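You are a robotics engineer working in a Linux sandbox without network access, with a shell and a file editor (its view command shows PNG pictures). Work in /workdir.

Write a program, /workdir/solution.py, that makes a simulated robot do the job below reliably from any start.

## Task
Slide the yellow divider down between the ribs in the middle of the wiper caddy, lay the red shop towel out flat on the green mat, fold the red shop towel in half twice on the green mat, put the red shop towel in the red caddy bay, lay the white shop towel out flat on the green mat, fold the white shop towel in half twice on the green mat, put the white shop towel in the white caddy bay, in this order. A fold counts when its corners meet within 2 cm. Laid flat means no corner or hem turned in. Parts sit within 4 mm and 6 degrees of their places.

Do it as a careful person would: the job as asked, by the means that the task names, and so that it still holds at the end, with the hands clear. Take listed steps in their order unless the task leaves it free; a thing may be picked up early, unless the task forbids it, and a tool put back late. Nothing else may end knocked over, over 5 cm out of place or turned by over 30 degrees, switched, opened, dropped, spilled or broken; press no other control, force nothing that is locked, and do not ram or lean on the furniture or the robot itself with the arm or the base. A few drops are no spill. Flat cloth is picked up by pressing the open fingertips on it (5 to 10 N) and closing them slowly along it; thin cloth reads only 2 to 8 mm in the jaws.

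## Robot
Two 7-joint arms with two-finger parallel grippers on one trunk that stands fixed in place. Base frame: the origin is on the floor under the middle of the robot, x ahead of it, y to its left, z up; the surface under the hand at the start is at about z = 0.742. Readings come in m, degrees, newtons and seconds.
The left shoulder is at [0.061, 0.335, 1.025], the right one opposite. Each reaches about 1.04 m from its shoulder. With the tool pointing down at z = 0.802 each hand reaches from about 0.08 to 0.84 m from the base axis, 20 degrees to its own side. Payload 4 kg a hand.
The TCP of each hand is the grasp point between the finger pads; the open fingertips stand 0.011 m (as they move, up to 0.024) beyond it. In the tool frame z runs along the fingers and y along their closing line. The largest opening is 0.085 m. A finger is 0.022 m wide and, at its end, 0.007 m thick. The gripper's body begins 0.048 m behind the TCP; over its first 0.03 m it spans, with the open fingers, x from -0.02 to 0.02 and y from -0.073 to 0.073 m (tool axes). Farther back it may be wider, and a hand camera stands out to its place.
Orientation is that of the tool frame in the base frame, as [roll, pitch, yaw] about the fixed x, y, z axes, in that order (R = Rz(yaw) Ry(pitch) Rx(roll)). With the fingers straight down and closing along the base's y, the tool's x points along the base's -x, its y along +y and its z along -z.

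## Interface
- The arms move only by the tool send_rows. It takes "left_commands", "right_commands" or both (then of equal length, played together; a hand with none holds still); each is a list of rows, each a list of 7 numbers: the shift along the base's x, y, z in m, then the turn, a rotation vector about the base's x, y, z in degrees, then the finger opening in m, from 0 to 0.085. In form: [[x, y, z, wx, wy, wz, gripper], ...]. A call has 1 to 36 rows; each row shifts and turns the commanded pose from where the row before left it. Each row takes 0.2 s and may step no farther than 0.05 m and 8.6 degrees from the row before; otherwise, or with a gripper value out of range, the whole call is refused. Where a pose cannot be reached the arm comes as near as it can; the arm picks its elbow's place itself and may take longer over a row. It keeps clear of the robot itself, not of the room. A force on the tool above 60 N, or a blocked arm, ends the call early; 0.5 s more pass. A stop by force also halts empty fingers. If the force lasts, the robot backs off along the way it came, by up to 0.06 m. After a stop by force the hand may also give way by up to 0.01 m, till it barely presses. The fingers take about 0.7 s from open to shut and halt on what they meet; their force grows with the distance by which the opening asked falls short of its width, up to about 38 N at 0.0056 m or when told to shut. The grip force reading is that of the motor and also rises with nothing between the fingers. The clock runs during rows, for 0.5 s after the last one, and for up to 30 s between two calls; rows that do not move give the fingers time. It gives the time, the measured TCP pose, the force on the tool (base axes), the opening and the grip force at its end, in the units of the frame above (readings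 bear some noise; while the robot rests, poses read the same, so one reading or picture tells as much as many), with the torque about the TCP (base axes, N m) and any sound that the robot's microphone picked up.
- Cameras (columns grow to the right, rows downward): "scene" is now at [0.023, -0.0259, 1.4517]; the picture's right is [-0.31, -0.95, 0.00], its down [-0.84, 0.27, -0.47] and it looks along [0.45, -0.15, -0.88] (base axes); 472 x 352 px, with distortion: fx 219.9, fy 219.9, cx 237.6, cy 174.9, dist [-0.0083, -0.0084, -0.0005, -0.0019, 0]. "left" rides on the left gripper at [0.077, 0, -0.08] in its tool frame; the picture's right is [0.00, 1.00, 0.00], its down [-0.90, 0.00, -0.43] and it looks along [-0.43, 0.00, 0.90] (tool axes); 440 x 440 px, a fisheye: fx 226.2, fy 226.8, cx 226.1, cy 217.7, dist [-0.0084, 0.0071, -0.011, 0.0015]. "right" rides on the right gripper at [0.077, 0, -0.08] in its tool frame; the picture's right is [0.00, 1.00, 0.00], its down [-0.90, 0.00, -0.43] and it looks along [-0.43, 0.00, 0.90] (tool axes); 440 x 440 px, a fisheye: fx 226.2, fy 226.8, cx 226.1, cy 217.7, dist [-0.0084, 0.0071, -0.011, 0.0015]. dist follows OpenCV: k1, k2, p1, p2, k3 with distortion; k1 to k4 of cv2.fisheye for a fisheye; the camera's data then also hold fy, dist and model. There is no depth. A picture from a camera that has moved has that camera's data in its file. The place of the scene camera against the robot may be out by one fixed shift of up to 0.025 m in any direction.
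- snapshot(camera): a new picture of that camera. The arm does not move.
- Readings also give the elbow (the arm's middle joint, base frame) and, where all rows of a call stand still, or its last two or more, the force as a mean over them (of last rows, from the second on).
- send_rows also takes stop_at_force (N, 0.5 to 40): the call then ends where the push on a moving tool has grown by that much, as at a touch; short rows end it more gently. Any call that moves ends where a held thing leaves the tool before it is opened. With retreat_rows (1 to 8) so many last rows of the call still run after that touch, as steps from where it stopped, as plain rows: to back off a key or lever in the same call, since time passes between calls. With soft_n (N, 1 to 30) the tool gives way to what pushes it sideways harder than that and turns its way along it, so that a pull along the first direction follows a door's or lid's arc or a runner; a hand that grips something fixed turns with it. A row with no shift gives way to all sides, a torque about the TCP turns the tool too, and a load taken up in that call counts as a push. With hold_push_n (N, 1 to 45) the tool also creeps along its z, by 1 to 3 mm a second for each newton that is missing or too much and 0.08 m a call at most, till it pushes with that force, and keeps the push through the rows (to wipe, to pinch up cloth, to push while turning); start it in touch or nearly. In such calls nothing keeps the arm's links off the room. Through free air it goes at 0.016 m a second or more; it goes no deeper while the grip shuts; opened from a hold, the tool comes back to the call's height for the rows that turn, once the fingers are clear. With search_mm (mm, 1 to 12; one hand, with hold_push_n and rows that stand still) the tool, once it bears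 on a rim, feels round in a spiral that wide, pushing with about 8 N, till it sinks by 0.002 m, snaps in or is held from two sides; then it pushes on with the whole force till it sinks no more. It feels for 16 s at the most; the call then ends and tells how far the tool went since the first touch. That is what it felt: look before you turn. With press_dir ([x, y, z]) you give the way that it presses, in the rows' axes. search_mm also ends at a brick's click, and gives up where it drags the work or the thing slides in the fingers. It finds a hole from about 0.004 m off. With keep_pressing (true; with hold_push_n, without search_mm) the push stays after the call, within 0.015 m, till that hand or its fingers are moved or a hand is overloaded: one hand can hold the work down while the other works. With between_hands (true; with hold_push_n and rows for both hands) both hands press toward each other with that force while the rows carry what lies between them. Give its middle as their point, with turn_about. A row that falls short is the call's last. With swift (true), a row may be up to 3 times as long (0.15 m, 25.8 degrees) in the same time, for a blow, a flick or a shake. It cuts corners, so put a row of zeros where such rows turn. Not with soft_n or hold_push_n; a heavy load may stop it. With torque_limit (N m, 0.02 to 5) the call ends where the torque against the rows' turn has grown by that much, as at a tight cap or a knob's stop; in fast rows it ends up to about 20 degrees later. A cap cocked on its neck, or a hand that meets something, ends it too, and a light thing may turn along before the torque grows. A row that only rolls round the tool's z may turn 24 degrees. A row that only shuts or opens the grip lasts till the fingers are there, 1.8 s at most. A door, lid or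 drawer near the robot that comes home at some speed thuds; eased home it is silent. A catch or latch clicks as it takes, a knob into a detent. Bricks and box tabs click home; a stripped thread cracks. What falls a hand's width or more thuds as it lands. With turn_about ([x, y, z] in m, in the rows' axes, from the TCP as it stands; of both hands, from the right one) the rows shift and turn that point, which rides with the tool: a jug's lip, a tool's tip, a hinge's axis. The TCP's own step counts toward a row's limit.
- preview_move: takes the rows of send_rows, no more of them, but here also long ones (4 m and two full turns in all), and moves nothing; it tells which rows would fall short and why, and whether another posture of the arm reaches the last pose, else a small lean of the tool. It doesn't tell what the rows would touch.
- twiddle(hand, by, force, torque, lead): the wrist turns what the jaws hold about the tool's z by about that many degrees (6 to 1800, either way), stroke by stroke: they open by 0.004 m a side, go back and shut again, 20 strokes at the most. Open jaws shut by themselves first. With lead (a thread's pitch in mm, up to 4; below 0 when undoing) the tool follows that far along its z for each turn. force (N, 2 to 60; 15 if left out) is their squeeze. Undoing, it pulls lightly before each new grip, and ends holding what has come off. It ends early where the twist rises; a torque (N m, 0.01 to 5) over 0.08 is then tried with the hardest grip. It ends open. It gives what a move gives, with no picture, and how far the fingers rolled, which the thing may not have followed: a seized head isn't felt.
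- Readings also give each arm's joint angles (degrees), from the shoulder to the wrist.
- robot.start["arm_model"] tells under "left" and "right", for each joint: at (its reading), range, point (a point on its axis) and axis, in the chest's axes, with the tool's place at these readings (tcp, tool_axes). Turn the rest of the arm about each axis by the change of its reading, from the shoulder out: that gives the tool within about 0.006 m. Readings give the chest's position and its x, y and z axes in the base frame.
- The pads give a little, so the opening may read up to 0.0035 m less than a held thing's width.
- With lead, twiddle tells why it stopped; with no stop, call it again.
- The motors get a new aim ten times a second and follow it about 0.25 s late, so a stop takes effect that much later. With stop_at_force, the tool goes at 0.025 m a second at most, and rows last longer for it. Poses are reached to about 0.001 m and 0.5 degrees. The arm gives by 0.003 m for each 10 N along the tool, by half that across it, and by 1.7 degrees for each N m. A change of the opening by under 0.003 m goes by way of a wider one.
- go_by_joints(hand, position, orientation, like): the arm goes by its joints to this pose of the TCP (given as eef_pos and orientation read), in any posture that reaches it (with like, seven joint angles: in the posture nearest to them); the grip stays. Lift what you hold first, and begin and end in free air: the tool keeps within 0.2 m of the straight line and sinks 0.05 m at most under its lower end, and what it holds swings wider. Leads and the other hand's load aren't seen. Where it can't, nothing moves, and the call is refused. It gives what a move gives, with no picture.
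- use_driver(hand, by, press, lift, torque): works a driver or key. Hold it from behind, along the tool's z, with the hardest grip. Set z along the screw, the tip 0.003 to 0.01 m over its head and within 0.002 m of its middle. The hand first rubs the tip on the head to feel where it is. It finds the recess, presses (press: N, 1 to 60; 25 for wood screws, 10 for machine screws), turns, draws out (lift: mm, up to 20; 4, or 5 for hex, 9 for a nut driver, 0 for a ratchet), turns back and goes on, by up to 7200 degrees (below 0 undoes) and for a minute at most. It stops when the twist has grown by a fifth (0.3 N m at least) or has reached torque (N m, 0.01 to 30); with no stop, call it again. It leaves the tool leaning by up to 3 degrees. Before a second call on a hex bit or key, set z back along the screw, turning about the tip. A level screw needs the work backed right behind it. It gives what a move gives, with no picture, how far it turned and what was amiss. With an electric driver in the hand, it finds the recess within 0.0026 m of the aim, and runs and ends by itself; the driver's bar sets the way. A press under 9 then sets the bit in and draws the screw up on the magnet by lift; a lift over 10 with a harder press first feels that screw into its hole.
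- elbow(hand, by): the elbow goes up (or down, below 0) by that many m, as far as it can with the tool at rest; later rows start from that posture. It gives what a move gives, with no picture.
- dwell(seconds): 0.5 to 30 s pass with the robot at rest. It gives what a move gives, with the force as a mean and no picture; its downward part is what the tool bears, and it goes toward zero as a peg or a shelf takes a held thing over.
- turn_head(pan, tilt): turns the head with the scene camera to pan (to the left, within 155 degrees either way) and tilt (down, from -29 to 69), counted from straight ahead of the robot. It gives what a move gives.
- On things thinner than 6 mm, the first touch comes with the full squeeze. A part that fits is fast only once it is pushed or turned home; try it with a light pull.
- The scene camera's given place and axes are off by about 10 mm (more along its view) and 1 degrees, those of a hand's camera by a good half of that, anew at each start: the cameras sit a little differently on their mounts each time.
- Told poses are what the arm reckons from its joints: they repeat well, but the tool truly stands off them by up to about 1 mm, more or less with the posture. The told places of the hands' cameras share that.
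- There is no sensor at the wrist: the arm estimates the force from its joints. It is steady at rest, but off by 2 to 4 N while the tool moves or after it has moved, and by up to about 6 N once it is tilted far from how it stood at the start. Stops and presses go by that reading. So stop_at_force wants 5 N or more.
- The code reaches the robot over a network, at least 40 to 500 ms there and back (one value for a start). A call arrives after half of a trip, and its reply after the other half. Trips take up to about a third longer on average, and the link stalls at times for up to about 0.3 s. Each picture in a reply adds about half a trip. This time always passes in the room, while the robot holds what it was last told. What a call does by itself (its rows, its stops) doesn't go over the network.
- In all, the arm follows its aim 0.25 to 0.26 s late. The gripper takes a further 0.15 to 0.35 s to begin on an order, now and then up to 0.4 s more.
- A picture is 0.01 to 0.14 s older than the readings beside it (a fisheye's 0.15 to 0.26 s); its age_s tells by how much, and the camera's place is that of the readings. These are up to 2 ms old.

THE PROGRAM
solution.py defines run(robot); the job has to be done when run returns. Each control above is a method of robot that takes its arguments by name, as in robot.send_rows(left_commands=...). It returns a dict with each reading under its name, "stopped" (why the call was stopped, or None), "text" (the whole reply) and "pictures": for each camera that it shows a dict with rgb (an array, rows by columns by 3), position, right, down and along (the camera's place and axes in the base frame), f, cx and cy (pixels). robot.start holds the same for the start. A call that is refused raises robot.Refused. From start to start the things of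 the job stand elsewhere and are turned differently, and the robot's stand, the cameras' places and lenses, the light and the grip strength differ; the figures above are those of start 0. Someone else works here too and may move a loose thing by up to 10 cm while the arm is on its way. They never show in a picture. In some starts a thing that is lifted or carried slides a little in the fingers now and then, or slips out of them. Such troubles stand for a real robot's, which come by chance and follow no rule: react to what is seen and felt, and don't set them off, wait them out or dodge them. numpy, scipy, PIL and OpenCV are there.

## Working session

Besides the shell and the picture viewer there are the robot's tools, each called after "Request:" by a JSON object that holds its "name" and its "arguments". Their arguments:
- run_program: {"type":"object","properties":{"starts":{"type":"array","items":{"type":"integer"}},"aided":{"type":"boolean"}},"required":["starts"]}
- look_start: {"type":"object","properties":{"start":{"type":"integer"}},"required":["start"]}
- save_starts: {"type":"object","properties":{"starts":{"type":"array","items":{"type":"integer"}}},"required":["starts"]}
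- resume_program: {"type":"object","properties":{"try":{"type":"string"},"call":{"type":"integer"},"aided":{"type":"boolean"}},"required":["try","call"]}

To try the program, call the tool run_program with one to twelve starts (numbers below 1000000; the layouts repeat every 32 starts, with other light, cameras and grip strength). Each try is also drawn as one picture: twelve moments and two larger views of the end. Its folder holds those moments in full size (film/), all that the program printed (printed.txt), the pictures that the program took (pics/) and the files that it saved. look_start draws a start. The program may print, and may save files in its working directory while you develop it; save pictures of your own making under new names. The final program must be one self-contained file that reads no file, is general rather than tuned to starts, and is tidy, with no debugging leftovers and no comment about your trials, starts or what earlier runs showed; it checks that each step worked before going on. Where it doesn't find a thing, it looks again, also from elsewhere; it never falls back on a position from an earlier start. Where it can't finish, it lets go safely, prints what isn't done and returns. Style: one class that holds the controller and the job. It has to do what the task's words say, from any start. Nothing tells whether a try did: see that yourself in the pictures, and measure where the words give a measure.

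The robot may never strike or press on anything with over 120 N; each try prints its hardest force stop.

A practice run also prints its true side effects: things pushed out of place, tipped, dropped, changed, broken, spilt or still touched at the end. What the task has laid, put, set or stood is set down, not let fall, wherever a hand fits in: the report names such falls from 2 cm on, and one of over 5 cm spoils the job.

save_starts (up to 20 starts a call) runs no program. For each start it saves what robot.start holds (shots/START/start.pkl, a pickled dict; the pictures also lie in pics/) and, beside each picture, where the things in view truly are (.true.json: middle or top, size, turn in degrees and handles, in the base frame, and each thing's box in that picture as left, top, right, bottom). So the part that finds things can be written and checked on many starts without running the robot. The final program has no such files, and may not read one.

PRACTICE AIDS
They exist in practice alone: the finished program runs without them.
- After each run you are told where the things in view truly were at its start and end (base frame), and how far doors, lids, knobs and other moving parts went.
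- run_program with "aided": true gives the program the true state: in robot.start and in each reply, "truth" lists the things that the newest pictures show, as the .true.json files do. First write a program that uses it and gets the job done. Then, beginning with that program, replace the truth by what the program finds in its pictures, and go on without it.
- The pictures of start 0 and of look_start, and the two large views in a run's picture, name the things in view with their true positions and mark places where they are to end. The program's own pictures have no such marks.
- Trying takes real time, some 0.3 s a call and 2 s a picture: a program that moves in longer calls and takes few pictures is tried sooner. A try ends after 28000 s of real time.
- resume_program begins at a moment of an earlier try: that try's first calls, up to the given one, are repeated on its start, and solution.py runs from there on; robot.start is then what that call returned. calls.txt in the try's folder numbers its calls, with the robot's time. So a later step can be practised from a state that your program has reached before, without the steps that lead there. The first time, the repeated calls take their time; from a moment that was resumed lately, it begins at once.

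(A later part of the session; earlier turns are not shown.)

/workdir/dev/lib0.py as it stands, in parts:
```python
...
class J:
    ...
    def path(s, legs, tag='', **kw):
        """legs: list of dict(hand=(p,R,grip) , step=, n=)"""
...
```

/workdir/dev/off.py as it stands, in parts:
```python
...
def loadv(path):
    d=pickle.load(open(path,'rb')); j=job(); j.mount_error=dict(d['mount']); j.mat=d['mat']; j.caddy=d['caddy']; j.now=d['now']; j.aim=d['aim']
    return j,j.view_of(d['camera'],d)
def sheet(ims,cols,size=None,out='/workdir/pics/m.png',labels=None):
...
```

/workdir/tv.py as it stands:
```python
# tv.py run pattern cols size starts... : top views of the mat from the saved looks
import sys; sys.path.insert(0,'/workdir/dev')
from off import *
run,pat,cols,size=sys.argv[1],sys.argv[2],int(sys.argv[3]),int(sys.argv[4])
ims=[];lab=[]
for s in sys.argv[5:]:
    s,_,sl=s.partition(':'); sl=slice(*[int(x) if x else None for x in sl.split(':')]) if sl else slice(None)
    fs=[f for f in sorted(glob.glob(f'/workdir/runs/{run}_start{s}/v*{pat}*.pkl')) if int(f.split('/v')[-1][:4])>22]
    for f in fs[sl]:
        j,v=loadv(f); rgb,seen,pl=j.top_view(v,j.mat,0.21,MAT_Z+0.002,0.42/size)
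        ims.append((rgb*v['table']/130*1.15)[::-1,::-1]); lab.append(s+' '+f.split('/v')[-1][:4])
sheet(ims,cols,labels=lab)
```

View /workdir/pics/m.png

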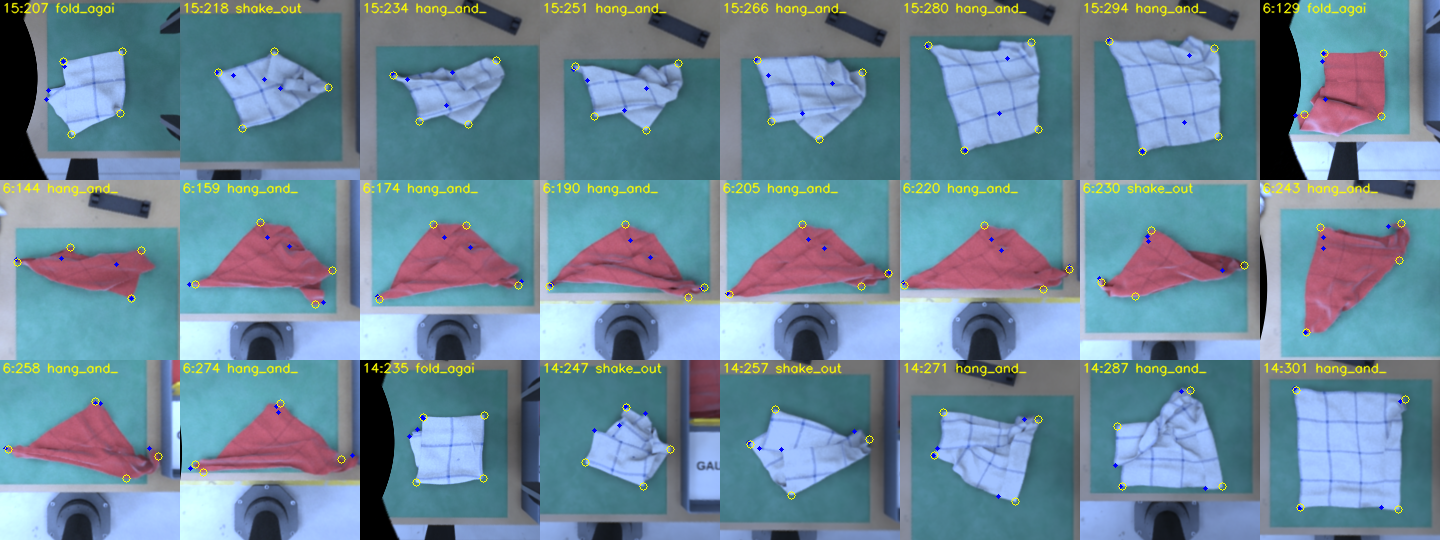

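```bash
cd /workdir && awk '/^\[159\]/,/^\[206\]/' runs/070_start6/log.txt | grep -v shoot | cut -c1-190; cat dev/dv.py
```

```text
   TRUTH seen red [[0.471, 0.17, 0.752], [0.586, -0.021, 0.753], [0.427, -0.158, 0.743], [0.564, -0.074, 0.766]] open 0.41 top 0.769
   unevenness = 13.611008983662819
   DO hang_and_lay t 445.2
[160] t=449.8 fly<pinch | l15 [0.4979, 0.0919, 0.8264] F=[1.1, 0.7, 2.2] gap=45.2 g=0.1 j7=78 | r15 [0.4616, -0.1305, 0.8267] F=[-0.2, -0.6, 1.1] gap=44.9 g=0.1 j7=37
[162] t=452.5 pinch<hang_and_lay | l6 [0.4982, 0.0919, 0.767] F=[1.3, 0.4, 2.0] gap=45.2 g=0.0 j7=78 | r6 [0.4611, -0.1304, 0.7671] F=[-1.0, -0.5, 1.3] gap=44.9 g=0.2 j7=34
[163] t=461.3 squeeze<pinch | l13 [0.4979, 0.0917, 0.7687] F=[-0.4, 0.1, 7.5] gap=5.5 g=4.1 j7=78 | r13 [0.463, -0.1303, 0.7702] F=[0.9, -0.2, 8.4] gap=7.4 g=7.2 j7=34
[164] t=463.1 let_go<squeeze | l2 [0.4983, 0.0918, 0.7722] F=[0.2, 0.1, 1.8] gap=2.3 g=23.2 j7=78 | r2 [0.4618, -0.1307, 0.7749] F=[-0.8, 0.6, 0.5] gap=2.3 g=22.7 j7=34
[165] t=467.1 carry<carry | l15 [0.7512, 0.1213, 1.0578] F=[-0.6, 2.5, 2.7] gap=2.3 g=22.5 j7=76 | r15 [0.7517, -0.0995, 1.0572] F=[-0.4, -0.1, 1.7] gap=2.3 g=23.3 j7=68
[166] t=470.2 hang_and_lay<f | l24 [0.7509, 0.1431, 1.0575] F=[1.8, -1.0, 2.4] gap=2.3 g=22.7 j7=78 | r24 [0.751, -0.1205, 1.0569] F=[-0.2, 3.2, 0.6] gap=2.0 g=23.2 j7=69 !! stopped in row 1
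[167] t=475.1 carry<carry | l20 [0.5059, 0.137, 0.7687] F=[0.3, -2.8, 3.6] gap=2.3 g=22.6 j7=76 | r20 [0.5077, -0.1171, 0.7704] F=[0.2, 0.7, 2.8] gap=2.3 g=22.6 j7=58
[168] t=476.8 carry<carry | l4 [0.4943, 0.1379, 0.7692] F=[-0.2, -3.1, 2.7] gap=2.3 g=23.0 j7=73 | r4 [0.4952, -0.1161, 0.7728] F=[-2.7, 1.7, 11.1] gap=2.3 g=23.4 j7=40
[169] t=481.4 stroke_out<hang_and_lay | l19 [0.4405, 0.1405, 0.7603] F=[2.5, 0.7, 6.7] gap=68.6 g=1.6 j7=70 | r19 [0.4422, -0.119, 0.7599] F=[1.5, -1.0, 5.6] gap=69.4 g=1.6 j7=34
[170] t=482.8 let_go<stroke_out | l3 [0.4404, 0.1404, 0.7883] F=[0.0, 0.0, -1.3] gap=67.9 g=0.0 j7=70 | r3 [0.441, -0.1199, 0.787] F=[0.6, -0.2, 0.1] gap=68.6 g=0.0 j7=36
[171] t=486.9 fly<look | l16 [0.45, 0.5497, 1.0117] F=[1.0, 0.5, 1.1] gap=85.0 g=0.1 j7=126 | r16 [0.5672, -0.0556, 1.042] F=[-0.3, -0.4, 1.3] gap=85.0 g=0.0 j7=50
[173] t=489.1 fly<look | l4 [0.4499, 0.5494, 1.0117] F=[1.0, 0.6, 0.0] gap=85.0 g=0.1 j7=126 | r4 [0.4884, -0.0496, 1.0422] F=[-0.3, -0.1, -0.3] gap=85.0 g=0.2 j7=44
   TRUTH seen red [[0.425, 0.194, 0.754], [0.567, 0.03, 0.753], [0.461, -0.157, 0.751], [0.544, -0.033, 0.763]] open 0.44 top 0.768
   unevenness = 14.450747418284005
   DO hang_and_lay t 489.1
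[175] t=493.5 fly<pinch | l14 [0.4489, 0.1407, 0.8267] F=[0.4, 0.4, 1.2] gap=45.2 g=0.1 j7=65 | r14 [0.4772, -0.1237, 0.8261] F=[-0.3, 0.5, 0.4] gap=45.2 g=0.0 j7=48
[177] t=496.1 pinch<hang_and_lay | l6 [0.4479, 0.1415, 0.7663] F=[-0.7, 0.5, 2.2] gap=45.2 g=0.1 j7=66 | r6 [0.4779, -0.1239, 0.7667] F=[0.4, -0.9, 1.6] gap=45.6 g=0.2 j7=45
[178] t=506.5 squeeze<pinch | l13 [0.4494, 0.1411, 0.7683] F=[-0.1, 2.1, 7.9] gap=2.3 g=23.0 j7=66 | r13 [0.4791, -0.1233, 0.7689] F=[-0.2, -1.0, 7.0] gap=7.4 g=10.6 j7=45
[179] t=507.8 let_go<squeeze | l2 [0.4486, 0.141, 0.773] F=[0.2, 1.6, 0.4] gap=2.3 g=23.1 j7=66 | r2 [0.4776, -0.1234, 0.7719] F=[-0.1, 0.0, 1.4] gap=4.7 g=4.8 j7=45
[180] t=509.7 squeeze<pinch | r2 [0.4779, -0.1247, 0.7701] F=[-0.5, 0.1, 1.6] gap=3.9 g=17.6 j7=45
[181] t=513.5 carry<carry | l15 [0.7504, 0.1404, 1.0575] F=[-2.5, 0.5, 2.5] gap=2.3 g=23.0 j7=76 | r15 [0.7512, -0.12, 1.0579] F=[0.3, 0.0, 1.8] gap=3.9 g=17.0 j7=67
[182] t=516.5 hang_and_lay<f | l18 [0.7503, 0.1593, 1.0582] F=[-0.8, -2.3, 2.1] gap=2.3 g=22.5 j7=78 | r18 [0.7515, -0.1377, 1.0585] F=[-0.3, 4.3, 0.8] gap=3.9 g=17.4 j7=69 !! stopped in row
[183] t=521.3 carry<carry | l20 [0.5068, 0.1554, 0.7691] F=[1.3, -3.0, 3.1] gap=2.3 g=22.9 j7=78 | r20 [0.5074, -0.1353, 0.7684] F=[-0.1, 2.0, 1.4] gap=3.9 g=17.8 j7=61
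[184] t=523.1 carry<carry | l4 [0.4941, 0.1558, 0.7692] F=[0.6, -4.0, 3.4] gap=2.3 g=22.9 j7=87 | r4 [0.4957, -0.1352, 0.7689] F=[1.4, 2.3, 2.4] gap=3.9 g=17.2 j7=42
[185] t=527.7 stroke_out<hang_and_lay | l19 [0.4409, 0.1589, 0.7601] F=[4.0, 0.4, 6.9] gap=68.6 g=2.6 j7=87 | r19 [0.4421, -0.1384, 0.7585] F=[2.1, -0.2, 6.8] gap=69.8 g=1.9 j7=36
[186] t=529.2 let_go<stroke_out | l3 [0.4392, 0.1588, 0.7884] F=[-1.2, 0.3, 1.8] gap=67.5 g=0.1 j7=85 | r3 [0.4412, -0.1385, 0.7865] F=[0.0, 0.3, 0.0] gap=67.9 g=0.1 j7=38
[187] t=533.0 fly<look | l15 [0.4508, 0.55, 1.0112] F=[-1.5, -0.3, 1.0] gap=85.0 g=0.0 j7=131 | r15 [0.5665, -0.0558, 1.0418] F=[0.7, 0.4, 0.3] gap=85.0 g=0.1 j7=51
[189] t=535.5 fly<look | l5 [0.4507, 0.5497, 1.0112] F=[-1.9, 1.1, 0.9] gap=85.0 g=0.1 j7=131 | r5 [0.4536, -0.0561, 1.0414] F=[1.0, -0.6, 0.6] gap=85.0 g=0.0 j7=43
   TRUTH seen red [[0.42, 0.201, 0.763], [0.527, 0.007, 0.758], [0.411, -0.167, 0.759], [0.487, -0.043, 0.763]] open 0.4 top 0.777
   unevenness = 16.9560584742117
   DO hang_and_lay t 535.5
[191] t=539.9 fly<pinch | l14 [0.4561, 0.1448, 0.8261] F=[0.2, -0.8, 1.5] gap=45.2 g=0.1 j7=86 | r14 [0.4228, -0.108, 0.8257] F=[-0.4, 1.1, 0.2] gap=45.2 g=0.0 j7=33
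[193] t=542.4 pinch<hang_and_lay | l6 [0.456, 0.1453, 0.7666] F=[0.8, 0.3, 3.6] gap=45.2 g=0.1 j7=88 | r6 [0.4225, -0.108, 0.7656] F=[0.2, -0.4, 0.6] gap=45.2 g=0.4 j7=30
[194] t=552.6 squeeze<pinch | l13 [0.4578, 0.1441, 0.7687] F=[-0.3, -0.9, 8.5] gap=2.3 g=22.8 j7=88 | r13 [0.4225, -0.1069, 0.7674] F=[-1.3, 0.7, 7.2] gap=5.9 g=2.6 j7=30
[195] t=554.3 let_go<squeeze | l2 [0.4562, 0.1449, 0.7736] F=[-0.1, 0.4, 1.3] gap=2.3 g=22.6 j7=88 | r2 [0.4227, -0.1074, 0.7714] F=[0.4, 0.7, 1.8] gap=3.5 g=22.8 j7=30
[196] t=558.4 carry<carry | l16 [0.7504, 0.134, 1.0576] F=[1.0, -0.2, 2.3] gap=2.3 g=22.5 j7=79 | r16 [0.7512, -0.1121, 1.0573] F=[0.1, -0.1, 2.0] gap=3.5 g=23.0 j7=67
[197] t=561.3 hang_and_lay<f | l20 [0.7504, 0.1505, 1.0582] F=[-0.9, -5.3, 2.3] gap=2.3 g=22.7 j7=80 | r20 [0.7514, -0.1312, 1.0567] F=[0.5, 3.7, -0.2] gap=3.5 g=22.6 j7=69 !! stopped in row
[198] t=566.1 carry<carry | l20 [0.5061, 0.1484, 0.7689] F=[0.3, -2.5, 1.2] gap=2.3 g=22.7 j7=85 | r20 [0.5083, -0.1283, 0.7696] F=[0.8, 2.6, -0.5] gap=3.5 g=22.6 j7=60
[199] t=567.8 carry<carry | l4 [0.494, 0.149, 0.7693] F=[-0.5, -2.6, 1.4] gap=2.3 g=22.4 j7=93 | r4 [0.4953, -0.1268, 0.769] F=[0.2, 2.9, 1.3] gap=3.5 g=22.6 j7=40
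[200] t=572.5 stroke_out<hang_and_lay | l19 [0.4404, 0.1506, 0.7605] F=[1.6, 0.3, 6.4] gap=68.6 g=1.4 j7=93 | r19 [0.4415, -0.1307, 0.7588] F=[0.8, -0.8, 6.0] gap=69.4 g=2.7 j7=34
[201] t=573.9 let_go<stroke_out | l3 [0.4398, 0.1495, 0.7883] F=[0.3, 0.6, -0.8] gap=67.9 g=0.0 j7=91 | r3 [0.4399, -0.1308, 0.787] F=[-1.4, -0.1, 1.2] gap=68.6 g=0.0 j7=36
[202] t=577.9 fly<look | l16 [0.4496, 0.5501, 1.011] F=[-0.3, -1.3, 2.8] gap=84.6 g=0.1 j7=136 | r16 [0.5675, -0.0558, 1.0411] F=[0.3, 0.8, 0.9] gap=85.0 g=0.1 j7=51
[204] t=580.5 fly<look | l5 [0.4495, 0.5498, 1.011] F=[0.0, -0.8, 2.1] gap=84.6 g=0.0 j7=135 | r5 [0.4586, -0.0575, 1.0415] F=[1.2, 0.1, 1.1] gap=85.0 g=0.1 j7=43
   TRUTH seen red [[0.402, 0.206, 0.745], [0.533, 0.008, 0.76], [0.453, -0.188, 0.752], [0.511, -0.03, 0.763]] open 0.45 top 0.772
   unevenness = 14.843073098143
   DO hang_and_lay t 580.5
[206] t=585.0 fly<pinch | l14 [0.4226, 0.1539, 0.826] F=[-0.4, 1.0, 2.0] gap=44.9 g=0.0 j7=85 | r14 [0.4547, -0.1049, 0.8255] F=[0.1, 0.6, 1.3] gap=45.2 g=0.1 j7=42
import sys,re; sys.path.insert(0,'/workdir/dev')
from off import *
ims=[];lab=[]
for d in sys.argv[2:]:
    d='/workdir/runs/'+d
    L=open(d+'/log.txt').read().split('\n'); k=[i for i,l in enumerate(L) if 'TROUBLE in insert' in l][0]
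    ns_=[int(re.match(r'\[(\d+)\]',l)[1]) for l in L[k:] if ' shoot ' in l][:int(sys.argv[1])]
    for n in ns_:
        v=pickle.load(open(glob.glob(f'{d}/v{n:04d}_*')[0],'rb')); ims.append(np.asarray(v['rgb'])[:330,55:385]); lab.append(d.split('start')[-1]+':'+str(n))
        print(lab[-1],{a:b for a,b in v['truth']['yellow divider'].items() if a not in('box','name','size')})
sheet(ims,int(sys.argv[1]),labels=lab)
```

```bash
cd /workdir && for s in 1 8 14 15; do echo == $s; grep -h "PHASE F2\|PHASE taken\|PHASE hung\|PHASE in\|PHASE stowed\|PHASE smoothed\|VAR\|carry<carry.*r2[0-9] \|let_go<stow" runs/070_start$s/log.txt | awk '/PHASE F2/{c++} c==1' | head -12 | cut -c1-170; done; cat > /tmp/a.py <<'EOF'
import sys; sys.path.insert(0,'/workdir/dev')
from tv import *
ims=[]
for s in (1,8,14,15):
    f=sorted(glob.glob(f'/workdir/runs/070_start{s}/v*stowed*'))[0]
    j,v=loadv(f); print(s,j.caddy); ims.append(np.asarray(v['rgb'])[0:300,70:370])
    n=int(f.split('/v')[-1][:4]); g=[x for x in sorted(glob.glob(f'/workdir/runs/070_start{s}/v*')) if int(x.split('/v')[-1][:4])>n][0]
    ims.append(np.asarray(loadv(g)[1]['rgb'])[0:300,70:370])
sheet(ims[::2]+ims[1::2],4,size=360)
EOF
python3 /tmp/a.py
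```

```text
== 1
   PHASE F2 max 11 x [-5.  3. -1.  4.] y [ 2. -4. -0.  2.] z [2. 2. 7. 4.] at [589.  22.] top 0.784 open 0.27 gap 85.1 85.1
   VAR {'STOW_ASIDE': 0.025, 'STOW_DRIFT': 1.1}
   PHASE taken max 10 x [-6.  3. -1.  3.] y [ 2. -3. -2.  4.] z [2. 2. 7. 4.] at [584.  27.] top 0.781 open 0.24 gap 85.1 6.3
   PHASE hung max 38 x [  0.   4. -13.   9.] y [ -6. -13.  19.   0.] z [30. 33. 43. 26.] at [ 695. -286.] top 0.924 open 0.09 gap 85.1 6.3
[119] t=281.1 carry<carry | r26 [0.6465, -0.4728, 0.7746] F=[0.6, 0.4, -0.3] gap=6.3 g=24.5 j7=16
   PHASE in max 18 x [-0. -2. -6.  8.] y [ 0.  1. -6.  5.] z [ 4.  3. 10.  5.] at [ 702. -350.] top 0.774 open 0.24 gap 85.1 6.3
[121] t=283.1 let_go<stow | r5 [0.6468, -0.4767, 0.7755] F=[-0.2, 1.0, -0.5] gap=24.8 g=0.0 j7=17
[122] t=285.1 let_go<stow | r6 [0.6447, -0.4782, 0.8288] F=[-0.4, 0.5, 0.6] gap=24.8 g=0.1 j7=17
   PHASE stowed max 18 x [-1. -2. -5.  8.] y [ 0.  1. -6.  5.] z [ 4.  3. 10.  5.] at [ 702. -350.] top 0.774 open 0.24 gap 85.1 85.1
   VAR stroke 25
   PHASE smoothed max 12 x [-2. -3. -1.  6.] y [ 1.  1. -4.  2.] z [ 3.  3. 12.  4.] at [ 700. -329.] top 0.771 open 0.25 gap 85.1 85.1
[152] t=367.9 carry<carry | l20 [0.557, 0.0614, 0.7713] F=[-0.7, -1.8, 3.9] gap=2.0 g=43.6 j7=63 | r20 [0.5589, -0.2034, 0.7696] F=[0.0, 1.4, 1.9] gap=2.0 g=43.4 j7=1
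== 8
   PHASE F2 max 19 x [-4. -6.  4.  6.] y [  6.   2. -12.   4.] z [2. 1. 6. 2.] at [583. -14.] top 0.765 open 0.27 gap 85.1 85.1
   VAR {'STOW_ASIDE': 0.0, 'STOW_DRIFT': 1.5}
   PHASE taken max 19 x [-4. -5.  4.  5.] y [  6.   1. -11.   4.] z [2. 1. 6. 2.] at [581.  -9.] top 0.774 open 0.24 gap 85.1 8.0
[153] t=370.0 carry<carry | r21 [0.7211, -0.3694, 0.9289] F=[1.8, 0.5, 0.5] gap=8.0 g=21.8 j7=5
   PHASE hung max 45 x [-4. -8.  8.  4.] y [-2. -5.  9. -3.] z [16. 12. 52. 31.] at [ 768. -368.] top 0.932 open 0.09 gap 85.1 8.0
[155] t=376.0 carry<carry | r26 [0.7208, -0.5628, 0.7757] F=[0.6, 3.1, 0.0] gap=8.0 g=22.0 j7=21
   PHASE in max 32 x [-6. -9.  7.  9.] y [  8.  10. -16.  -2.] z [17. 17.  8. 12.] at [ 777. -436.] top 0.783 open 0.25 gap 85.1 8.0
[157] t=378.2 let_go<stow | r5 [0.721, -0.5664, 0.7755] F=[-0.3, 2.6, 0.1] gap=25.3 g=0.0 j7=21
[158] t=380.1 let_go<stow | r6 [0.7209, -0.5662, 0.8296] F=[1.0, 1.2, 0.4] gap=25.3 g=0.0 j7=21
   PHASE stowed max 31 x [-6. -9.  6.  8.] y [  8.   9. -16.  -2.] z [17. 17.  8. 11.] at [ 777. -436.] top 0.769 open 0.27 gap 85.1 85.1
   VAR stroke 25
   PHASE smoothed max 25 x [-6. -9.  7.  8.] y [ 4.  4. -8.  1.] z [27. 23. 10. 17.] at [ 780. -431.] top 0.769 open 0.27 gap 85.1 85.1
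== 14
   PHASE F2 max 35 x [-14. -15.  11.  19.] y [ 2. -4.  0.  2.] z [2. 1. 4. 1.] at [589.  24.] top 0.767 open 0.27 gap 85.3 85.3
   VAR {'STOW_ASIDE': 0.0, 'STOW_DRIFT': 1.5}
   PHASE taken max 34 x [-14. -15.  10.  18.] y [ 1. -5.  0.  4.] z [2. 1. 4. 1.] at [578.  34.] top 0.772 open 0.23 gap 85.3 2.5
   PHASE hung max 35 x [  3.  -0. -12.  10.] y [-14. -17.  14.  16.] z [29. 28. 28. 25.] at [ 723. -176.] top 0.921 open 0.09 gap 85.3 2.5
[135] t=330.1 carry<carry | r26 [0.6705, -0.3712, 0.7758] F=[1.5, 1.2, -0.1] gap=2.5 g=34.3 j7=-3
   PHASE in max 24 x [  0.   2. -13.  10.] y [-1. -3.  2.  3.] z [ 4.  3. 10.  5.] at [ 733. -243.] top 0.777 open 0.24 gap 85.3 2.5
[137] t=332.2 let_go<stow | r5 [0.671, -0.3749, 0.7758] F=[1.7, 1.6, -0.4] gap=24.8 g=0.1 j7=-2
[138] t=333.9 let_go<stow | r6 [0.6717, -0.375, 0.8298] F=[1.5, 2.3, -1.0] gap=24.8 g=0.1 j7=-2
   PHASE stowed max 24 x [  0.   3. -13.  10.] y [-2. -3.  2.  3.] z [ 4.  3. 10.  5.] at [ 733. -243.] top 0.771 open 0.25 gap 85.3 84.8
   VAR stroke 0
   PHASE smoothed max 24 x [ -0.   3. -12.  10.] y [-1. -2.  1.  2.] z [ 3.  3. 14.  4.] at [ 735. -229.] top 0.769 open 0.26 gap 85.3 85.3
[182] t=443.2 carry<carry | l20 [0.5939, 0.1472, 0.7698] F=[-2.2, -0.9, 3.2] gap=2.0 g=34.2 j7=9 | r20 [0.5923, -0.1271, 0.7692] F=[0.4, 2.4, -0.7] gap=2.0 g=33.6 j7=-30
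== 15
   PHASE F2 max 35 x [ -9. -14.   4.  20.] y [ 2. -5. -0.  4.] z [2. 1. 6. 1.] at [591.  24.] top 0.775 open 0.26 gap 85.3 84.8
   VAR {'STOW_ASIDE': 0.025, 'STOW_DRIFT': 1.1}
   PHASE taken max 36 x [-10. -16.   6.  20.] y [ 2. -4. -2.  4.] z [2. 1. 5. 1.] at [592.  28.] top 0.776 open 0.24 gap 85.3 2.4
   PHASE hung max 32 x [-2. -5. -6. 14.] y [ -2. -12.  16.  -1.] z [32. 31. 46. 30.] at [ 735. -328.] top 0.923 open 0.09 gap 85.3 2.4
[120] t=294.2 carry<carry | r26 [0.6978, -0.5222, 0.7767] F=[0.3, 0.1, 1.6] gap=2.4 g=39.4 j7=19
   PHASE in max 22 x [-4. -6. -4. 14.] y [ 2.  2. -8.  4.] z [4. 3. 8. 3.] at [ 741. -398.] top 0.776 open 0.24 gap 85.3 2.4
[122] t=296.4 let_go<stow | r5 [0.6967, -0.5253, 0.7758] F=[-0.1, 1.1, 0.2] gap=24.4 g=0.0 j7=19
[123] t=298.2 let_go<stow | r6 [0.6964, -0.525, 0.8299] F=[1.2, 1.4, -1.3] gap=24.4 g=0.0 j7=19
   PHASE stowed max 21 x [-4. -6. -4. 14.] y [ 2.  1. -7.  3.] z [4. 3. 8. 3.] at [ 741. -397.] top 0.775 open 0.25 gap 85.3 85.3
   VAR stroke 0
   PHASE smoothed max 20 x [-4. -7. -3. 13.] y [ 2.  0. -4.  2.] z [3. 2. 9. 3.] at [ 741. -378.] top 0.774 open 0.25 gap 85.3 85.3
[160] t=394.4 carry<carry | l20 [0.5938, 0.0212, 0.7715] F=[1.6, -2.1, 3.8] gap=2.0 g=39.7 j7=24 | r20 [0.5952, -0.243, 0.7697] F=[1.9, 1.4, 3.3] gap=2.0 g=39.3 j7=25
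1 [ 0.5199 -0.4246  0.3595]
8 [ 0.62   -0.5242  0.2624]
14 [ 0.5697 -0.3254  0.0118]
15 [ 0.5712 -0.4742  0.4078]
```

View /workdir/pics/m.png

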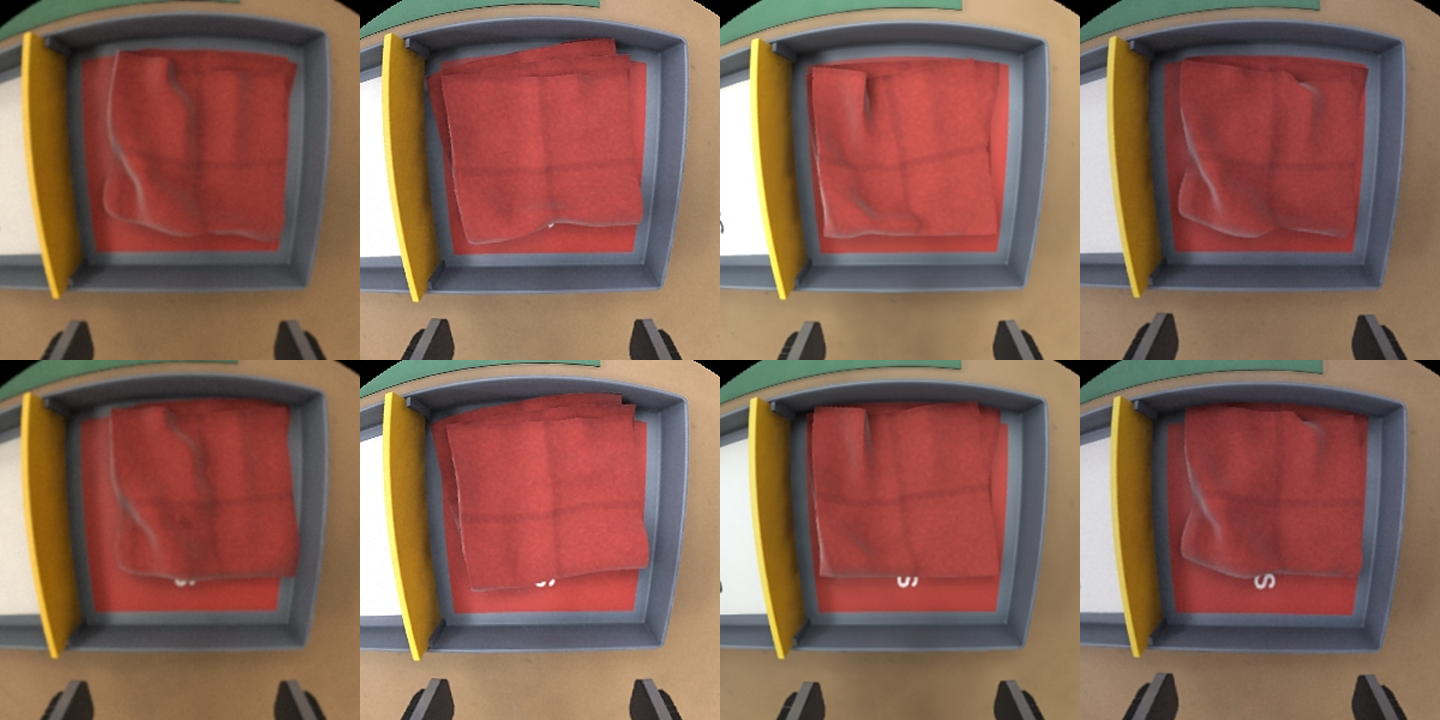

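```bash
cd /workdir && for r in 061 062 063 064 065 066 067 068 069; do echo "== $r"; tail -12 runs/${r}_start2/solution.py | grep -i "stow\|STOW" | cut -c1-160; grep -h "PHASE" runs/${r}_start2/log.txt | tail -7 | cut -c4-150; done
```

```text
== 061
        stow2(j, colour, o, **ARGS)
PHASE F2 max 14 head [-20. -18. -10. -11.] out [-14.  -9.  -6.  -9.] z [1. 1. 6. 1.] top 0.765 open 0.27 gap 85.1 85.1
PHASE taken max 17 head [-23. -26. -24. -10.] out [-22. -25. -21. -24.] z [ 0.  1. 11.  1.] top 0.769 open 0.24 gap 85.1 2.3
PHASE lifted max 37 head [  0.  -5. -10.   9.] out [  0. -25.  -8. -22.] z [ 1. 13. 36. 16.] top 0.8 open 0.24 gap 85.1 2.3
PHASE hung max 209 head [  0.  -4. -16.   6.] out [  0. -62. -45. -60.] z [ 54. 236. 257. 237.] top 1.017 open 0.15 gap 85.1 2.3
PHASE half max 109 head [ 0. 15.  4. 25.] out [  0. -52. -34. -50.] z [  3.  83. 106.  86.] top 0.867 open 0.19 gap 85.1 2.3
PHASE in max 99 head [ 0. 44. 71. 91.] out [  0. -72. -30. -38.] z [ 3.  2. 11.  5.] top 0.8 open 0.23 gap 85.1 2.3
PHASE stowed max 91 head [ 0. 42. 72. 90.] out [  0. -75. -17. -14.] z [ 3.  4. 12.  4.] top 0.781 open 0.27 gap 85.1 85.1
== 062
    j.phase('stowed', False)
        stow3(j, colour, o, **ARGS)
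PHASE taken max 36 head [-7. -3. -9. -2.] out [ -8.  -5. -16. -34.] z [ 1.  1. 22. 23.] top 0.775 open 0.25 gap 85.1 6.5
PHASE grip [0.0308 0.0297] [0.1626 0.1593] 0.25388625264167786
PHASE lifted max 60 head [ 0.  4. -2.  4.] out [  0.   2. -14. -26.] z [ 1.  1. 51. 54.] top 0.8 open 0.25 gap 85.1 2.3
PHASE hung max 222 head [  0. -11. -24. -33.] out [  0. -18. -23. -33.] z [  3.   6. 220. 220.] top 0.968 open 0.13 gap 85.1 2.3
PHASE half max 106 head [  0. -23.   5.  -5.] out [  0. -32. -51. -61.] z [ 17.  16. 103. 104.] top 0.852 open 0.18 gap 85.1 2.3
PHASE in max 89 head [  0. -28.  51.  41.] out [  0. -30. -64. -74.] z [ 8.  2. 24. 25.] top 0.805 open 0.24 gap 85.1 2.3
PHASE stowed max 107 head [  0. -29.  71.  65.] out [  0. -29. -67. -76.] z [ 8.  2. 12.  8.] top 0.802 open 0.26 gap 85.1 84.8
== 063
    j.phase('stowed', False)
        stow4(j, colour, o, **ARGS)
PHASE taken max 13 head [-5. -2.  4.  4.] out [-12.  -7.  -4.  -5.] z [1. 1. 7. 2.] top 0.767 open 0.23 gap 85.1 2.9
PHASE grip [0.0474 0.01  ] [0.1592 0.1628] -89.82419480383396
PHASE lifted max 8 head [ 0. -1.  4.  5.] out [0. 2. 4. 4.] z [1. 1. 7. 2.] top 0.801 open 0.22 gap 85.1 2.9
PHASE hung max 28 head [ 0. -1. 10.  1.] out [  0. -16.   5.   0.] z [28. 34. 49. 31.] top 0.921 open 0.08 gap 85.1 2.9
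PHASE half max 25 head [0. 2. 2. 7.] out [  0. -17.  -6.  -6.] z [22. 23. 45. 22.] top 0.841 open 0.21 gap 85.1 2.9
PHASE in max 18 head [ 0. -0. -6.  8.] out [  0. -18.  -6.  -6.] z [ 3.  3. 13.  6.] top 0.774 open 0.24 gap 85.1 2.9
PHASE stowed max 18 head [ 0. -0. -6.  8.] out [  0. -18.  -5.  -5.] z [ 3.  3. 12.  7.] top 0.769 open 0.26 gap 85.1 85.1
== 064
    j.phase('stowed', False)
        stow5(j, colour, o, **ARGS)
PHASE F2 max 17 head [-14. -13.  -9.  -2.] out [-10.  -7.  -6.  -1.] z [ 1.  2. 17.  8.] top 0.765 open 0.27 gap 85.1 85.1
PHASE taken max 20 head [-12. -12. -15. -13.] out [-13. -13. -15. -13.] z [ 0.  1. 20. 19.] top 0.769 open 0.25 gap 85.1 2.0
PHASE lifted max 56 head [  0.  -9. -14. -11.] out [  0.  -7. -11. -10.] z [ 1. 35. 54. 53.] top 0.799 open 0.25 gap 85.1 2.0
PHASE hung max 280 head [  0. -11. -20. -18.] out [  0. -69. -78. -77.] z [  8. 262. 276. 277.] top 1.019 open 0.12 gap 85.1 2.0
PHASE half max 142 head [ 0. 14. -6. -4.] out [  0. -39. -42. -40.] z [  3.   3. 138. 138.] top 0.88 open 0.19 gap 85.1 2.0
PHASE in max 85 head [ 0.  9. 46. 48.] out [  0. -47.  23.  25.] z [ 3.  3. 28. 27.] top 0.808 open 0.23 gap 85.1 2.0
PHASE stowed max 88 head [ 0.  9. 48. 48.] out [  0. -48.  22.  30.] z [ 3.  3. 22. 17.] top 0.805 open 0.24 gap 85.1 85.1
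== 065
    j.phase('stowed', False)
        stow6(j, colour, o, **ARGS)
PHASE F2 max 17 head [-14. -13.  -9.  -2.] out [-10.  -7.  -6.  -1.] z [ 1.  2. 17.  8.] top 0.765 open 0.27 gap 85.1 85.1
PHASE taken max 18 head [-18. -19. -22. -10.] out [-11. -10. -15.  -4.] z [ 1.  1. 15.  8.] top 0.781 open 0.23 gap 85.1 2.9
PHASE lifted max 19 head [ 0. -2. -4.  8.] out [ 0. -1. -6.  5.] z [ 1.  2. 15.  5.] top 0.817 open 0.19 gap 85.1 2.9
PHASE hung max 51 head [ 0. 14. 25. 21.] out [  0.  -9. -27. -19.] z [124. 137. 159. 136.] top 1.036 open 0.11 gap 85.1 2.9
PHASE half max 49 head [ 0. 10. 19. 16.] out [  0.  -9. -28. -19.] z [ 4. 18. 40. 18.] top 0.916 open 0.11 gap 85.1 2.9
PHASE in max 27 head [ 0. -7.  7. 13.] out [  0.  -2. -15. -20.] z [ 3.  3. 15.  5.] top 0.794 open 0.2 gap 85.1 2.9
PHASE stowed max 29 head [ 0. -7.  9. 15.] out [  0.  -1. -15. -19.] z [ 3.  3. 15.  6.] top 0.787 open 0.22 gap 85.1 84.8
== 066
PHASE up max 250 head [ -30.  -20. -269. -268.] out [ 8.  2.  9. 10.] z [ 8. 16.  1.  1.] top 0.788 open 0.47 gap 84.8 2.3
PHASE push 12
PHASE pinched max 272 head [   8.    6. -264. -252.] out [13. 12. 14. 16.] z [1. 2. 1. 1.] top 0.759 open 0.47 gap 84.8 1.6
PHASE up max 272 head [   8.   -7. -264. -238.] out [13. 22. 13. 22.] z [1. 1. 1. 1.] top 0.799 open 0.47 gap 84.8 1.6
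PHASE push 19
PHASE pinched max 267 head [  12.   -3. -255. -250.] out [13. 24. 11.  7.] z [ 1.  1.  1. 29.] top 0.773 open 0.47 gap 84.8 2.0
PHASE up max 271 head [   2.  -13. -267. -248.] out [17. 27. -0.  7.] z [ 1.  1. 27. 65.] top 0.809 open 0.47 gap 84.8 2.0
== 067
        stow2(j, colour, o, **ARGS)
PHASE F2 max 14 head [-10.  -8.  -0.  -1.] out [-8. -3. -0. -3.] z [1. 1. 6. 1.] top 0.765 open 0.27 gap 85.1 85.1
PHASE taken max 23 head [-17. -19. -11.  -6.] out [-11.  -7.   3.   9.] z [1. 1. 9. 1.] top 0.768 open 0.24 gap 85.1 1.6
PHASE lifted max 22 head [ 0. -9. -6.  3.] out [ 0.  0. -4. 15.] z [ 1.  1. 10.  3.] top 0.782 open 0.26 gap 85.1 1.6
PHASE hung max 238 head [  0. 184.  45.  85.] out [ 0.  3. 29. 10.] z [ 19.   3. 195.  22.] top 0.987 open 0.24 gap 85.1 1.6
PHASE half max 178 head [  0. 178.  80.  79.] out [ 0. 11. 78. 16.] z [ 3.  3. 64.  3.] top 0.857 open 0.28 gap 85.1 1.6
PHASE in max 192 head [  0. 192. 141.  90.] out [  0.   6. 110.  15.] z [3. 3. 2. 3.] top 0.791 open 0.33 gap 85.1 1.6
PHASE stowed max 193 head [  0. 192. 154.  90.] out [  0.   6. 117.  14.] z [3. 3. 3. 3.] top 0.792 open 0.34 gap 85.1 85.1
== 068
PHASE F1 max 4 head [   5.    4. -294. -293.] out [-3.  1. -0.  1.] z [1. 1. 1. 1.] top 0.758 open 0.51 gap 84.8 84.8
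PHASE pinched max 268 head [ -10.  -11. -278. -273.] out [5. 9. 5. 6.] z [1. 1. 1. 1.] top 0.764 open 0.44 gap 1.6 2.0
PHASE up max 254 head [ -20.  -22. -274. -267.] out [ 4.  7. -1. -1.] z [1. 1. 1. 2.] top 0.789 open 0.43 gap 1.6 2.0
PHASE hanging max 32 head [-13.  -5. -33. -34.] out [  1.   1. -11. -13.] z [10. 14. 10. 17.] top 0.907 open 0.1 gap 1.6 2.0
PHASE laid max 49 head [-34. -35. -41. -54.] out [ 13.   9. -35.  -7.] z [1. 4. 1. 1.] top 0.772 open 0.24 gap 1.6 2.0
PHASE F2 max 47 head [-39. -40. -43. -56.] out [ 12.   8. -35. -10.] z [1. 4. 1. 1.] top 0.775 open 0.25 gap 85.1 85.1
== 069
PHASE F1 max 4 head [   5.    4. -294. -293.] out [-3.  1. -0.  1.] z [1. 1. 1. 1.] top 0.758 open 0.51 gap 84.8 84.8
PHASE pinched max 260 head [ -13.  -16. -273. -269.] out [-11. -13.   3.   5.] z [1. 2. 1. 1.] top 0.763 open 0.42 gap 2.0 2.0
PHASE up max 241 head [ -28.  -30. -269. -266.] out [ -7.  -8. -10.  -8.] z [1. 2. 1. 1.] top 0.804 open 0.39 gap 2.0 2.0
PHASE hanging max 32 head [25. 32.  7.  2.] out [-21. -25. -11. -18.] z [27. 34. 20. 28.] top 0.921 open 0.12 gap 2.0 2.0
PHASE brushed max 24 head [-24. -24. -23. -46.] out [-20. -23. -11. -18.] z [1. 1. 1. 1.] top 0.885 open 0.11 gap 2.0 2.0
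PHASE laid max 16 head [-56. -58. -54. -67.] out [-10. -10.  -9. -18.] z [2. 6. 1. 1.] top 0.773 open 0.23 gap 2.0 2.0
PHASE F2 max 16 head [-56. -56. -55. -67.] out [ -9.  -9. -10. -19.] z [2. 7. 1. 1.] top 0.77 open 0.24 gap 85.1 84.8
```

```bash
cd /workdir; awk '/DO insert_divider/,/DO spread/' runs/070_start0/log.txt | grep -v "shoot\|fly<" | cut -c1-175 | head -90
```

```text
   DO insert_divider t 36.2
   DO locate_caddy t 36.2
   >> choose_hold(([ 0.709  -0.207   0.7741], [ 0.    0.02 96.07])) = (right, -83.9263, 0, 0.0000)
[25] t=48.0 pick_divider<insert_divider | r2 [0.7097, -0.2076, 0.8251] F=[0.9, 0.9, -0.3] gap=45.1 g=0.0 j7=80
[26] t=50.0 pick_divider<insert_divider | r7 [0.7098, -0.2077, 0.7946] F=[0.5, 0.6, 1.8] gap=45.1 g=0.0 j7=80
[27] t=51.7 pick_divider<insert_divider | r2 [0.7098, -0.2076, 0.795] F=[0.1, 0.7, 1.3] gap=14.3 g=0.0 j7=80
[28] t=53.5 grip<pick_divider | r3 [0.7098, -0.2077, 0.795] F=[0.5, 1.0, 0.7] gap=5.9 g=36.5 j7=80
[29] t=55.2 pick_divider<insert_divider | r5 [0.709, -0.2073, 0.8514] F=[0.9, 0.6, -1.3] gap=5.9 g=36.6 j7=80
[31] t=58.7 line_up<wrapped | r11 [0.5202, -0.475, 0.8518] F=[-0.2, 0.4, 0.1] gap=5.9 g=36.9 j7=100
[32] t=59.9 line_up<wrapped | r3 [0.5202, -0.4758, 0.843] F=[0.4, 0.2, 0.4] gap=5.9 g=36.5 j7=99
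[34] t=61.5 line_up<wrapped | r1 [0.5189, -0.4765, 0.843] F=[0.5, 0.8, 0.3] gap=5.9 g=36.3 j7=99
   >> line_up(right, 0, 0.0000, -0.0012, 0.0000) = True
[35] t=64.4 slide_in<wrapped | r11 [0.5191, -0.476, 0.8263] F=[-0.1, 3.0, 5.3] gap=5.9 g=36.8 j7=98
[37] t=66.9 slide_in<wrapped | r9 [0.5196, -0.4761, 0.8141] F=[-1.7, 0.8, 1.5] gap=5.9 g=36.7 j7=98 !! stopped in row 7 (right hand): the force on the tool changed by as much 
[38] t=68.6 slide_in<wrapped | r5 [0.518, -0.4768, 0.8507] F=[-0.6, -0.3, -1.3] gap=5.9 g=36.7 j7=99
   >> slide_in(right, 0, 0.0000, -0.0012) = False
[39] t=69.4 line_up<wrapped | r1 [0.5184, -0.4767, 0.8507] F=[-0.8, -0.1, -1.1] gap=5.9 g=36.3 j7=100
[40] t=70.7 line_up<wrapped | r3 [0.5184, -0.4768, 0.8425] F=[-0.7, -0.6, -0.9] gap=5.9 g=36.8 j7=100
   >> line_up(right, 0, 0.0000, -0.0012, 0.0000) = False
   DO level_divider t 70.7
[42] t=74.3 stand_divider<level_divider | r12 [0.4825, -0.1897, 0.8672] F=[-1.3, 0.2, -1.7] gap=5.9 g=36.3 j7=63
[43] t=78.6 stand_divider<level_divider | r18 [0.4818, -0.1906, 0.791] F=[0.5, -0.9, 1.1] gap=5.9 g=36.9 j7=61 !! stopped in row 18 (right hand): the force on the tool changed
[44] t=80.3 stand_divider<level_divider | r4 [0.4823, -0.1893, 0.791] F=[0.6, 1.1, -1.5] gap=11.9 g=0.1 j7=60
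[45] t=81.1 stand_divider<level_divider | r1 [0.483, -0.1884, 0.793] F=[-0.2, 1.2, -1.7] gap=11.9 g=0.1 j7=60
[46] t=83.0 grip<level_divider | r3 [0.483, -0.1887, 0.7925] F=[-0.3, 0.9, -1.7] gap=5.9 g=36.2 j7=60
[47] t=84.2 level_divider<f | r3 [0.4827, -0.1889, 0.8474] F=[-1.2, 1.5, -2.0] gap=5.9 g=36.1 j7=61
[49] t=87.4 line_up<wrapped | r10 [0.5202, -0.4746, 0.8498] F=[0.4, -0.1, 0.3] gap=5.9 g=35.9 j7=97
[50] t=88.7 line_up<wrapped | r3 [0.5198, -0.475, 0.8424] F=[0.5, 0.3, 1.3] gap=5.9 g=35.6 j7=97
[52] t=90.4 line_up<wrapped | r1 [0.5186, -0.4743, 0.8423] F=[-0.1, 0.5, 1.4] gap=5.9 g=36.7 j7=96
   >> line_up(right, 0, 0.0000, -0.0000, 0.0007) = True
[53] t=93.2 slide_in<wrapped | r11 [0.5192, -0.4746, 0.83] F=[0.1, 1.9, 0.2] gap=5.9 g=36.6 j7=95 !! stopped in row 11 (right hand): the force on the tool changed by as much a
[54] t=94.4 slide_in<wrapped | r3 [0.5187, -0.4749, 0.8511] F=[0.1, 1.0, -2.2] gap=5.9 g=36.1 j7=97
   >> slide_in(right, 0, 0.0000, -0.0000) = False
[55] t=95.2 line_up<wrapped | r1 [0.5199, -0.4749, 0.8505] F=[0.4, 0.6, -2.3] gap=5.9 g=37.0 j7=98
[56] t=96.5 line_up<wrapped | r3 [0.519, -0.4751, 0.8431] F=[1.2, 0.0, -0.9] gap=5.9 g=36.6 j7=97
[58] t=98.1 line_up<wrapped | r1 [0.5185, -0.4746, 0.843] F=[1.2, 1.2, 0.3] gap=5.9 g=36.3 j7=97
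   >> line_up(right, 0, 0.0000, -0.0000, -0.0007) = True
[59] t=100.9 slide_in<wrapped | r11 [0.5193, -0.4748, 0.8258] F=[-1.3, 4.1, 5.4] gap=5.9 g=36.1 j7=95
[61] t=103.5 slide_in<wrapped | r9 [0.5189, -0.4751, 0.8137] F=[1.0, 2.7, 1.5] gap=5.9 g=36.7 j7=95 !! stopped in row 7 (right hand): the force on the tool changed by as much 
[62] t=105.2 slide_in<wrapped | r5 [0.5191, -0.4749, 0.8507] F=[1.6, 1.5, -1.9] gap=5.9 g=36.2 j7=97
   >> slide_in(right, 0, 0.0000, -0.0000) = False
[63] t=106.0 line_up<wrapped | r1 [0.5206, -0.4742, 0.8499] F=[1.5, 1.2, -0.7] gap=5.9 g=35.9 j7=97
[64] t=107.3 line_up<wrapped | r3 [0.5204, -0.4742, 0.8421] F=[0.5, 0.7, -0.7] gap=5.9 g=36.7 j7=97
   >> line_up(right, 0, 0.0000, -0.0000, 0.0014) = False
   DO level_divider t 107.3
[66] t=110.9 stand_divider<level_divider | r12 [0.4827, -0.1891, 0.8678] F=[-0.7, 0.7, -1.5] gap=5.9 g=35.8 j7=61
[67] t=114.5 stand_divider<level_divider | r18 [0.4832, -0.1897, 0.8081] F=[1.0, 0.5, -1.2] gap=5.9 g=36.4 j7=59 !! stopped in row 15 (right hand): the force on the tool chang
[68] t=116.4 stand_divider<level_divider | r4 [0.483, -0.1893, 0.8082] F=[1.0, 0.3, -0.9] gap=11.9 g=0.2 j7=59
[69] t=117.8 stand_divider<level_divider | r4 [0.4826, -0.1895, 0.793] F=[0.4, 0.6, 1.3] gap=11.9 g=0.1 j7=57
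[70] t=119.5 grip<level_divider | r3 [0.4817, -0.1888, 0.7928] F=[0.5, 1.1, -0.5] gap=5.9 g=36.7 j7=57
[71] t=120.8 level_divider<f | r3 [0.4818, -0.1889, 0.8474] F=[0.6, -0.9, -0.9] gap=5.9 g=36.9 j7=59
[73] t=124.2 line_up<wrapped | r10 [0.5209, -0.4674, 0.8513] F=[-1.6, 1.6, -1.2] gap=5.9 g=36.3 j7=94
[74] t=125.5 line_up<wrapped | r3 [0.52, -0.4675, 0.843] F=[-0.7, 1.0, -1.2] gap=5.9 g=37.0 j7=94
[76] t=127.5 line_up<wrapped | r3 [0.5178, -0.4691, 0.8431] F=[1.1, 0.7, -1.2] gap=5.9 g=35.6 j7=94
[78] t=129.2 line_up<wrapped | r1 [0.5177, -0.469, 0.843] F=[1.2, 0.6, -1.1] gap=5.9 g=36.7 j7=94
   >> line_up(right, 0, 0.0000, 0.0061, -0.0014) = True
[79] t=132.1 slide_in<wrapped | r11 [0.5179, -0.4682, 0.8267] F=[-1.1, 0.8, 3.1] gap=5.9 g=36.3 j7=92
[81] t=134.6 slide_in<wrapped | r9 [0.5182, -0.4681, 0.8129] F=[0.5, 0.8, 1.6] gap=5.9 g=36.5 j7=93 !! stopped in row 7 (right hand): the force on the tool changed by as much 
[82] t=136.2 slide_in<wrapped | r5 [0.517, -0.4692, 0.8499] F=[-0.1, 0.0, -1.0] gap=5.9 g=36.4 j7=95
   >> slide_in(right, 0, 0.0000, 0.0061) = False
[83] t=137.1 line_up<wrapped | r1 [0.5193, -0.4688, 0.85] F=[0.4, 0.5, -0.7] gap=5.9 g=36.8 j7=94
[84] t=138.3 line_up<wrapped | r3 [0.5211, -0.4684, 0.8431] F=[0.3, -1.0, -0.4] gap=5.9 g=36.2 j7=94
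   >> line_up(right, 0, 0.0000, 0.0061, 0.0000) = False
[86] t=141.9 stand_divider<insert_divider | r12 [0.4831, -0.1886, 0.8672] F=[-0.4, 0.3, 1.2] gap=5.9 g=36.7 j7=59
[87] t=145.6 stand_divider<insert_divider | r18 [0.4841, -0.1901, 0.8076] F=[-0.8, 0.6, -1.4] gap=5.9 g=36.2 j7=57 !! stopped in row 15 (right hand): the force on the tool cha
[88] t=147.4 stand_divider<insert_divider | r4 [0.4829, -0.1888, 0.8079] F=[0.6, 1.3, 0.3] gap=11.9 g=0.1 j7=56
[89] t=148.6 stand_divider<insert_divider | r3 [0.4819, -0.1882, 0.7927] F=[-0.1, 1.7, -0.9] gap=11.9 g=0.0 j7=55
[90] t=150.5 let_go<insert_divider | r3 [0.482, -0.1883, 0.7937] F=[-0.6, 1.5, -0.7] gap=39.9 g=0.0 j7=55
   TROUBLE in insert_divider the divider did not go between the ribs
   DO withdraw t 150.5
[91] t=151.9 let_go<give_up_cloth | l3 [0.4506, 0.55, 1.0123] F=[0.7, -0.7, -0.9] gap=85.1 g=0.0 j7=121 | r3 [0.482, -0.1883, 0.7937] F=[-0.2, 1.5, -0.6] gap=44.8 g=0.0 j7=55
   DO insert_divider t 155.7
   DO locate_caddy t 155.7
   >> choose_hold(([ 0.4833 -0.2019  0.7737], [-0.09  0.01 90.47])) = (right, -89.5265, 0, 0.0000)
[101] t=170.0 pick_divider<insert_divider | r2 [0.4834, -0.2035, 0.8249] F=[-1.0, 2.3, -0.6] gap=44.8 g=0.1 j7=61
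[102] t=172.1 pick_divider<insert_divider | r7 [0.483, -0.2035, 0.7953] F=[-2.1, -0.1, -0.8] gap=44.8 g=0.0 j7=59
[103] t=173.7 pick_divider<insert_divider | r2 [0.4831, -0.2035, 0.7954] F=[-2.0, -0.2, -1.1] gap=14.0 g=0.1 j7=59
[104] t=175.3 grip<pick_divider | r3 [0.483, -0.2035, 0.7953] F=[-2.6, -0.5, -1.0] gap=5.9 g=36.5 j7=59
[105] t=177.0 pick_divider<insert_divider | r5 [0.4833, -0.2035, 0.8515] F=[0.3, 0.4, -0.1] gap=5.9 g=36.5 j7=62
[107] t=180.2 line_up<wrapped | r10 [0.5181, -0.477, 0.8504] F=[-1.0, 0.9, -0.9] gap=5.9 g=36.4 j7=97
[108] t=181.4 line_up<wrapped | r3 [0.5184, -0.4771, 0.8432] F=[-0.9, 0.5, -0.4] gap=5.9 g=36.5 j7=96
[110] t=183.1 line_up<wrapped | r1 [0.5157, -0.4764, 0.843] F=[-1.1, 0.9, -1.2] gap=5.9 g=36.5 j7=96
   >> line_up(right, 0, 0.0000, -0.0014, 0.0000) = True
[111] t=185.9 slide_in<wrapped | r11 [0.517, -0.4749, 0.827] F=[-0.3, 2.2, 4.5] gap=5.9 g=36.3 j7=95
[113] t=188.4 slide_in<wrapped | r9 [0.517, -0.4757, 0.8172] F=[-0.8, 1.1, 2.1] gap=5.9 g=35.8 j7=95 !! stopped in row 6 (right hand): the force on the tool changed by as much
[114] t=190.1 slide_in<wrapped | r5 [0.5164, -0.4761, 0.8507] F=[-0.1, 0.4, -2.0] gap=5.9 g=36.7 j7=96
   >> slide_in(right, 0, 0.0000, -0.0014) = False
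[115] t=190.9 line_up<wrapped | r1 [0.517, -0.4764, 0.8499] F=[-0.9, 0.6, -1.2] gap=5.9 g=36.3 j7=97
[116] t=192.2 line_up<wrapped | r3 [0.5163, -0.4761, 0.8422] F=[-1.3, -0.1, -0.6] gap=5.9 g=36.6 j7=97
   >> line_up(right, 0, 0.0000, -0.0014, 0.0000) = False
```

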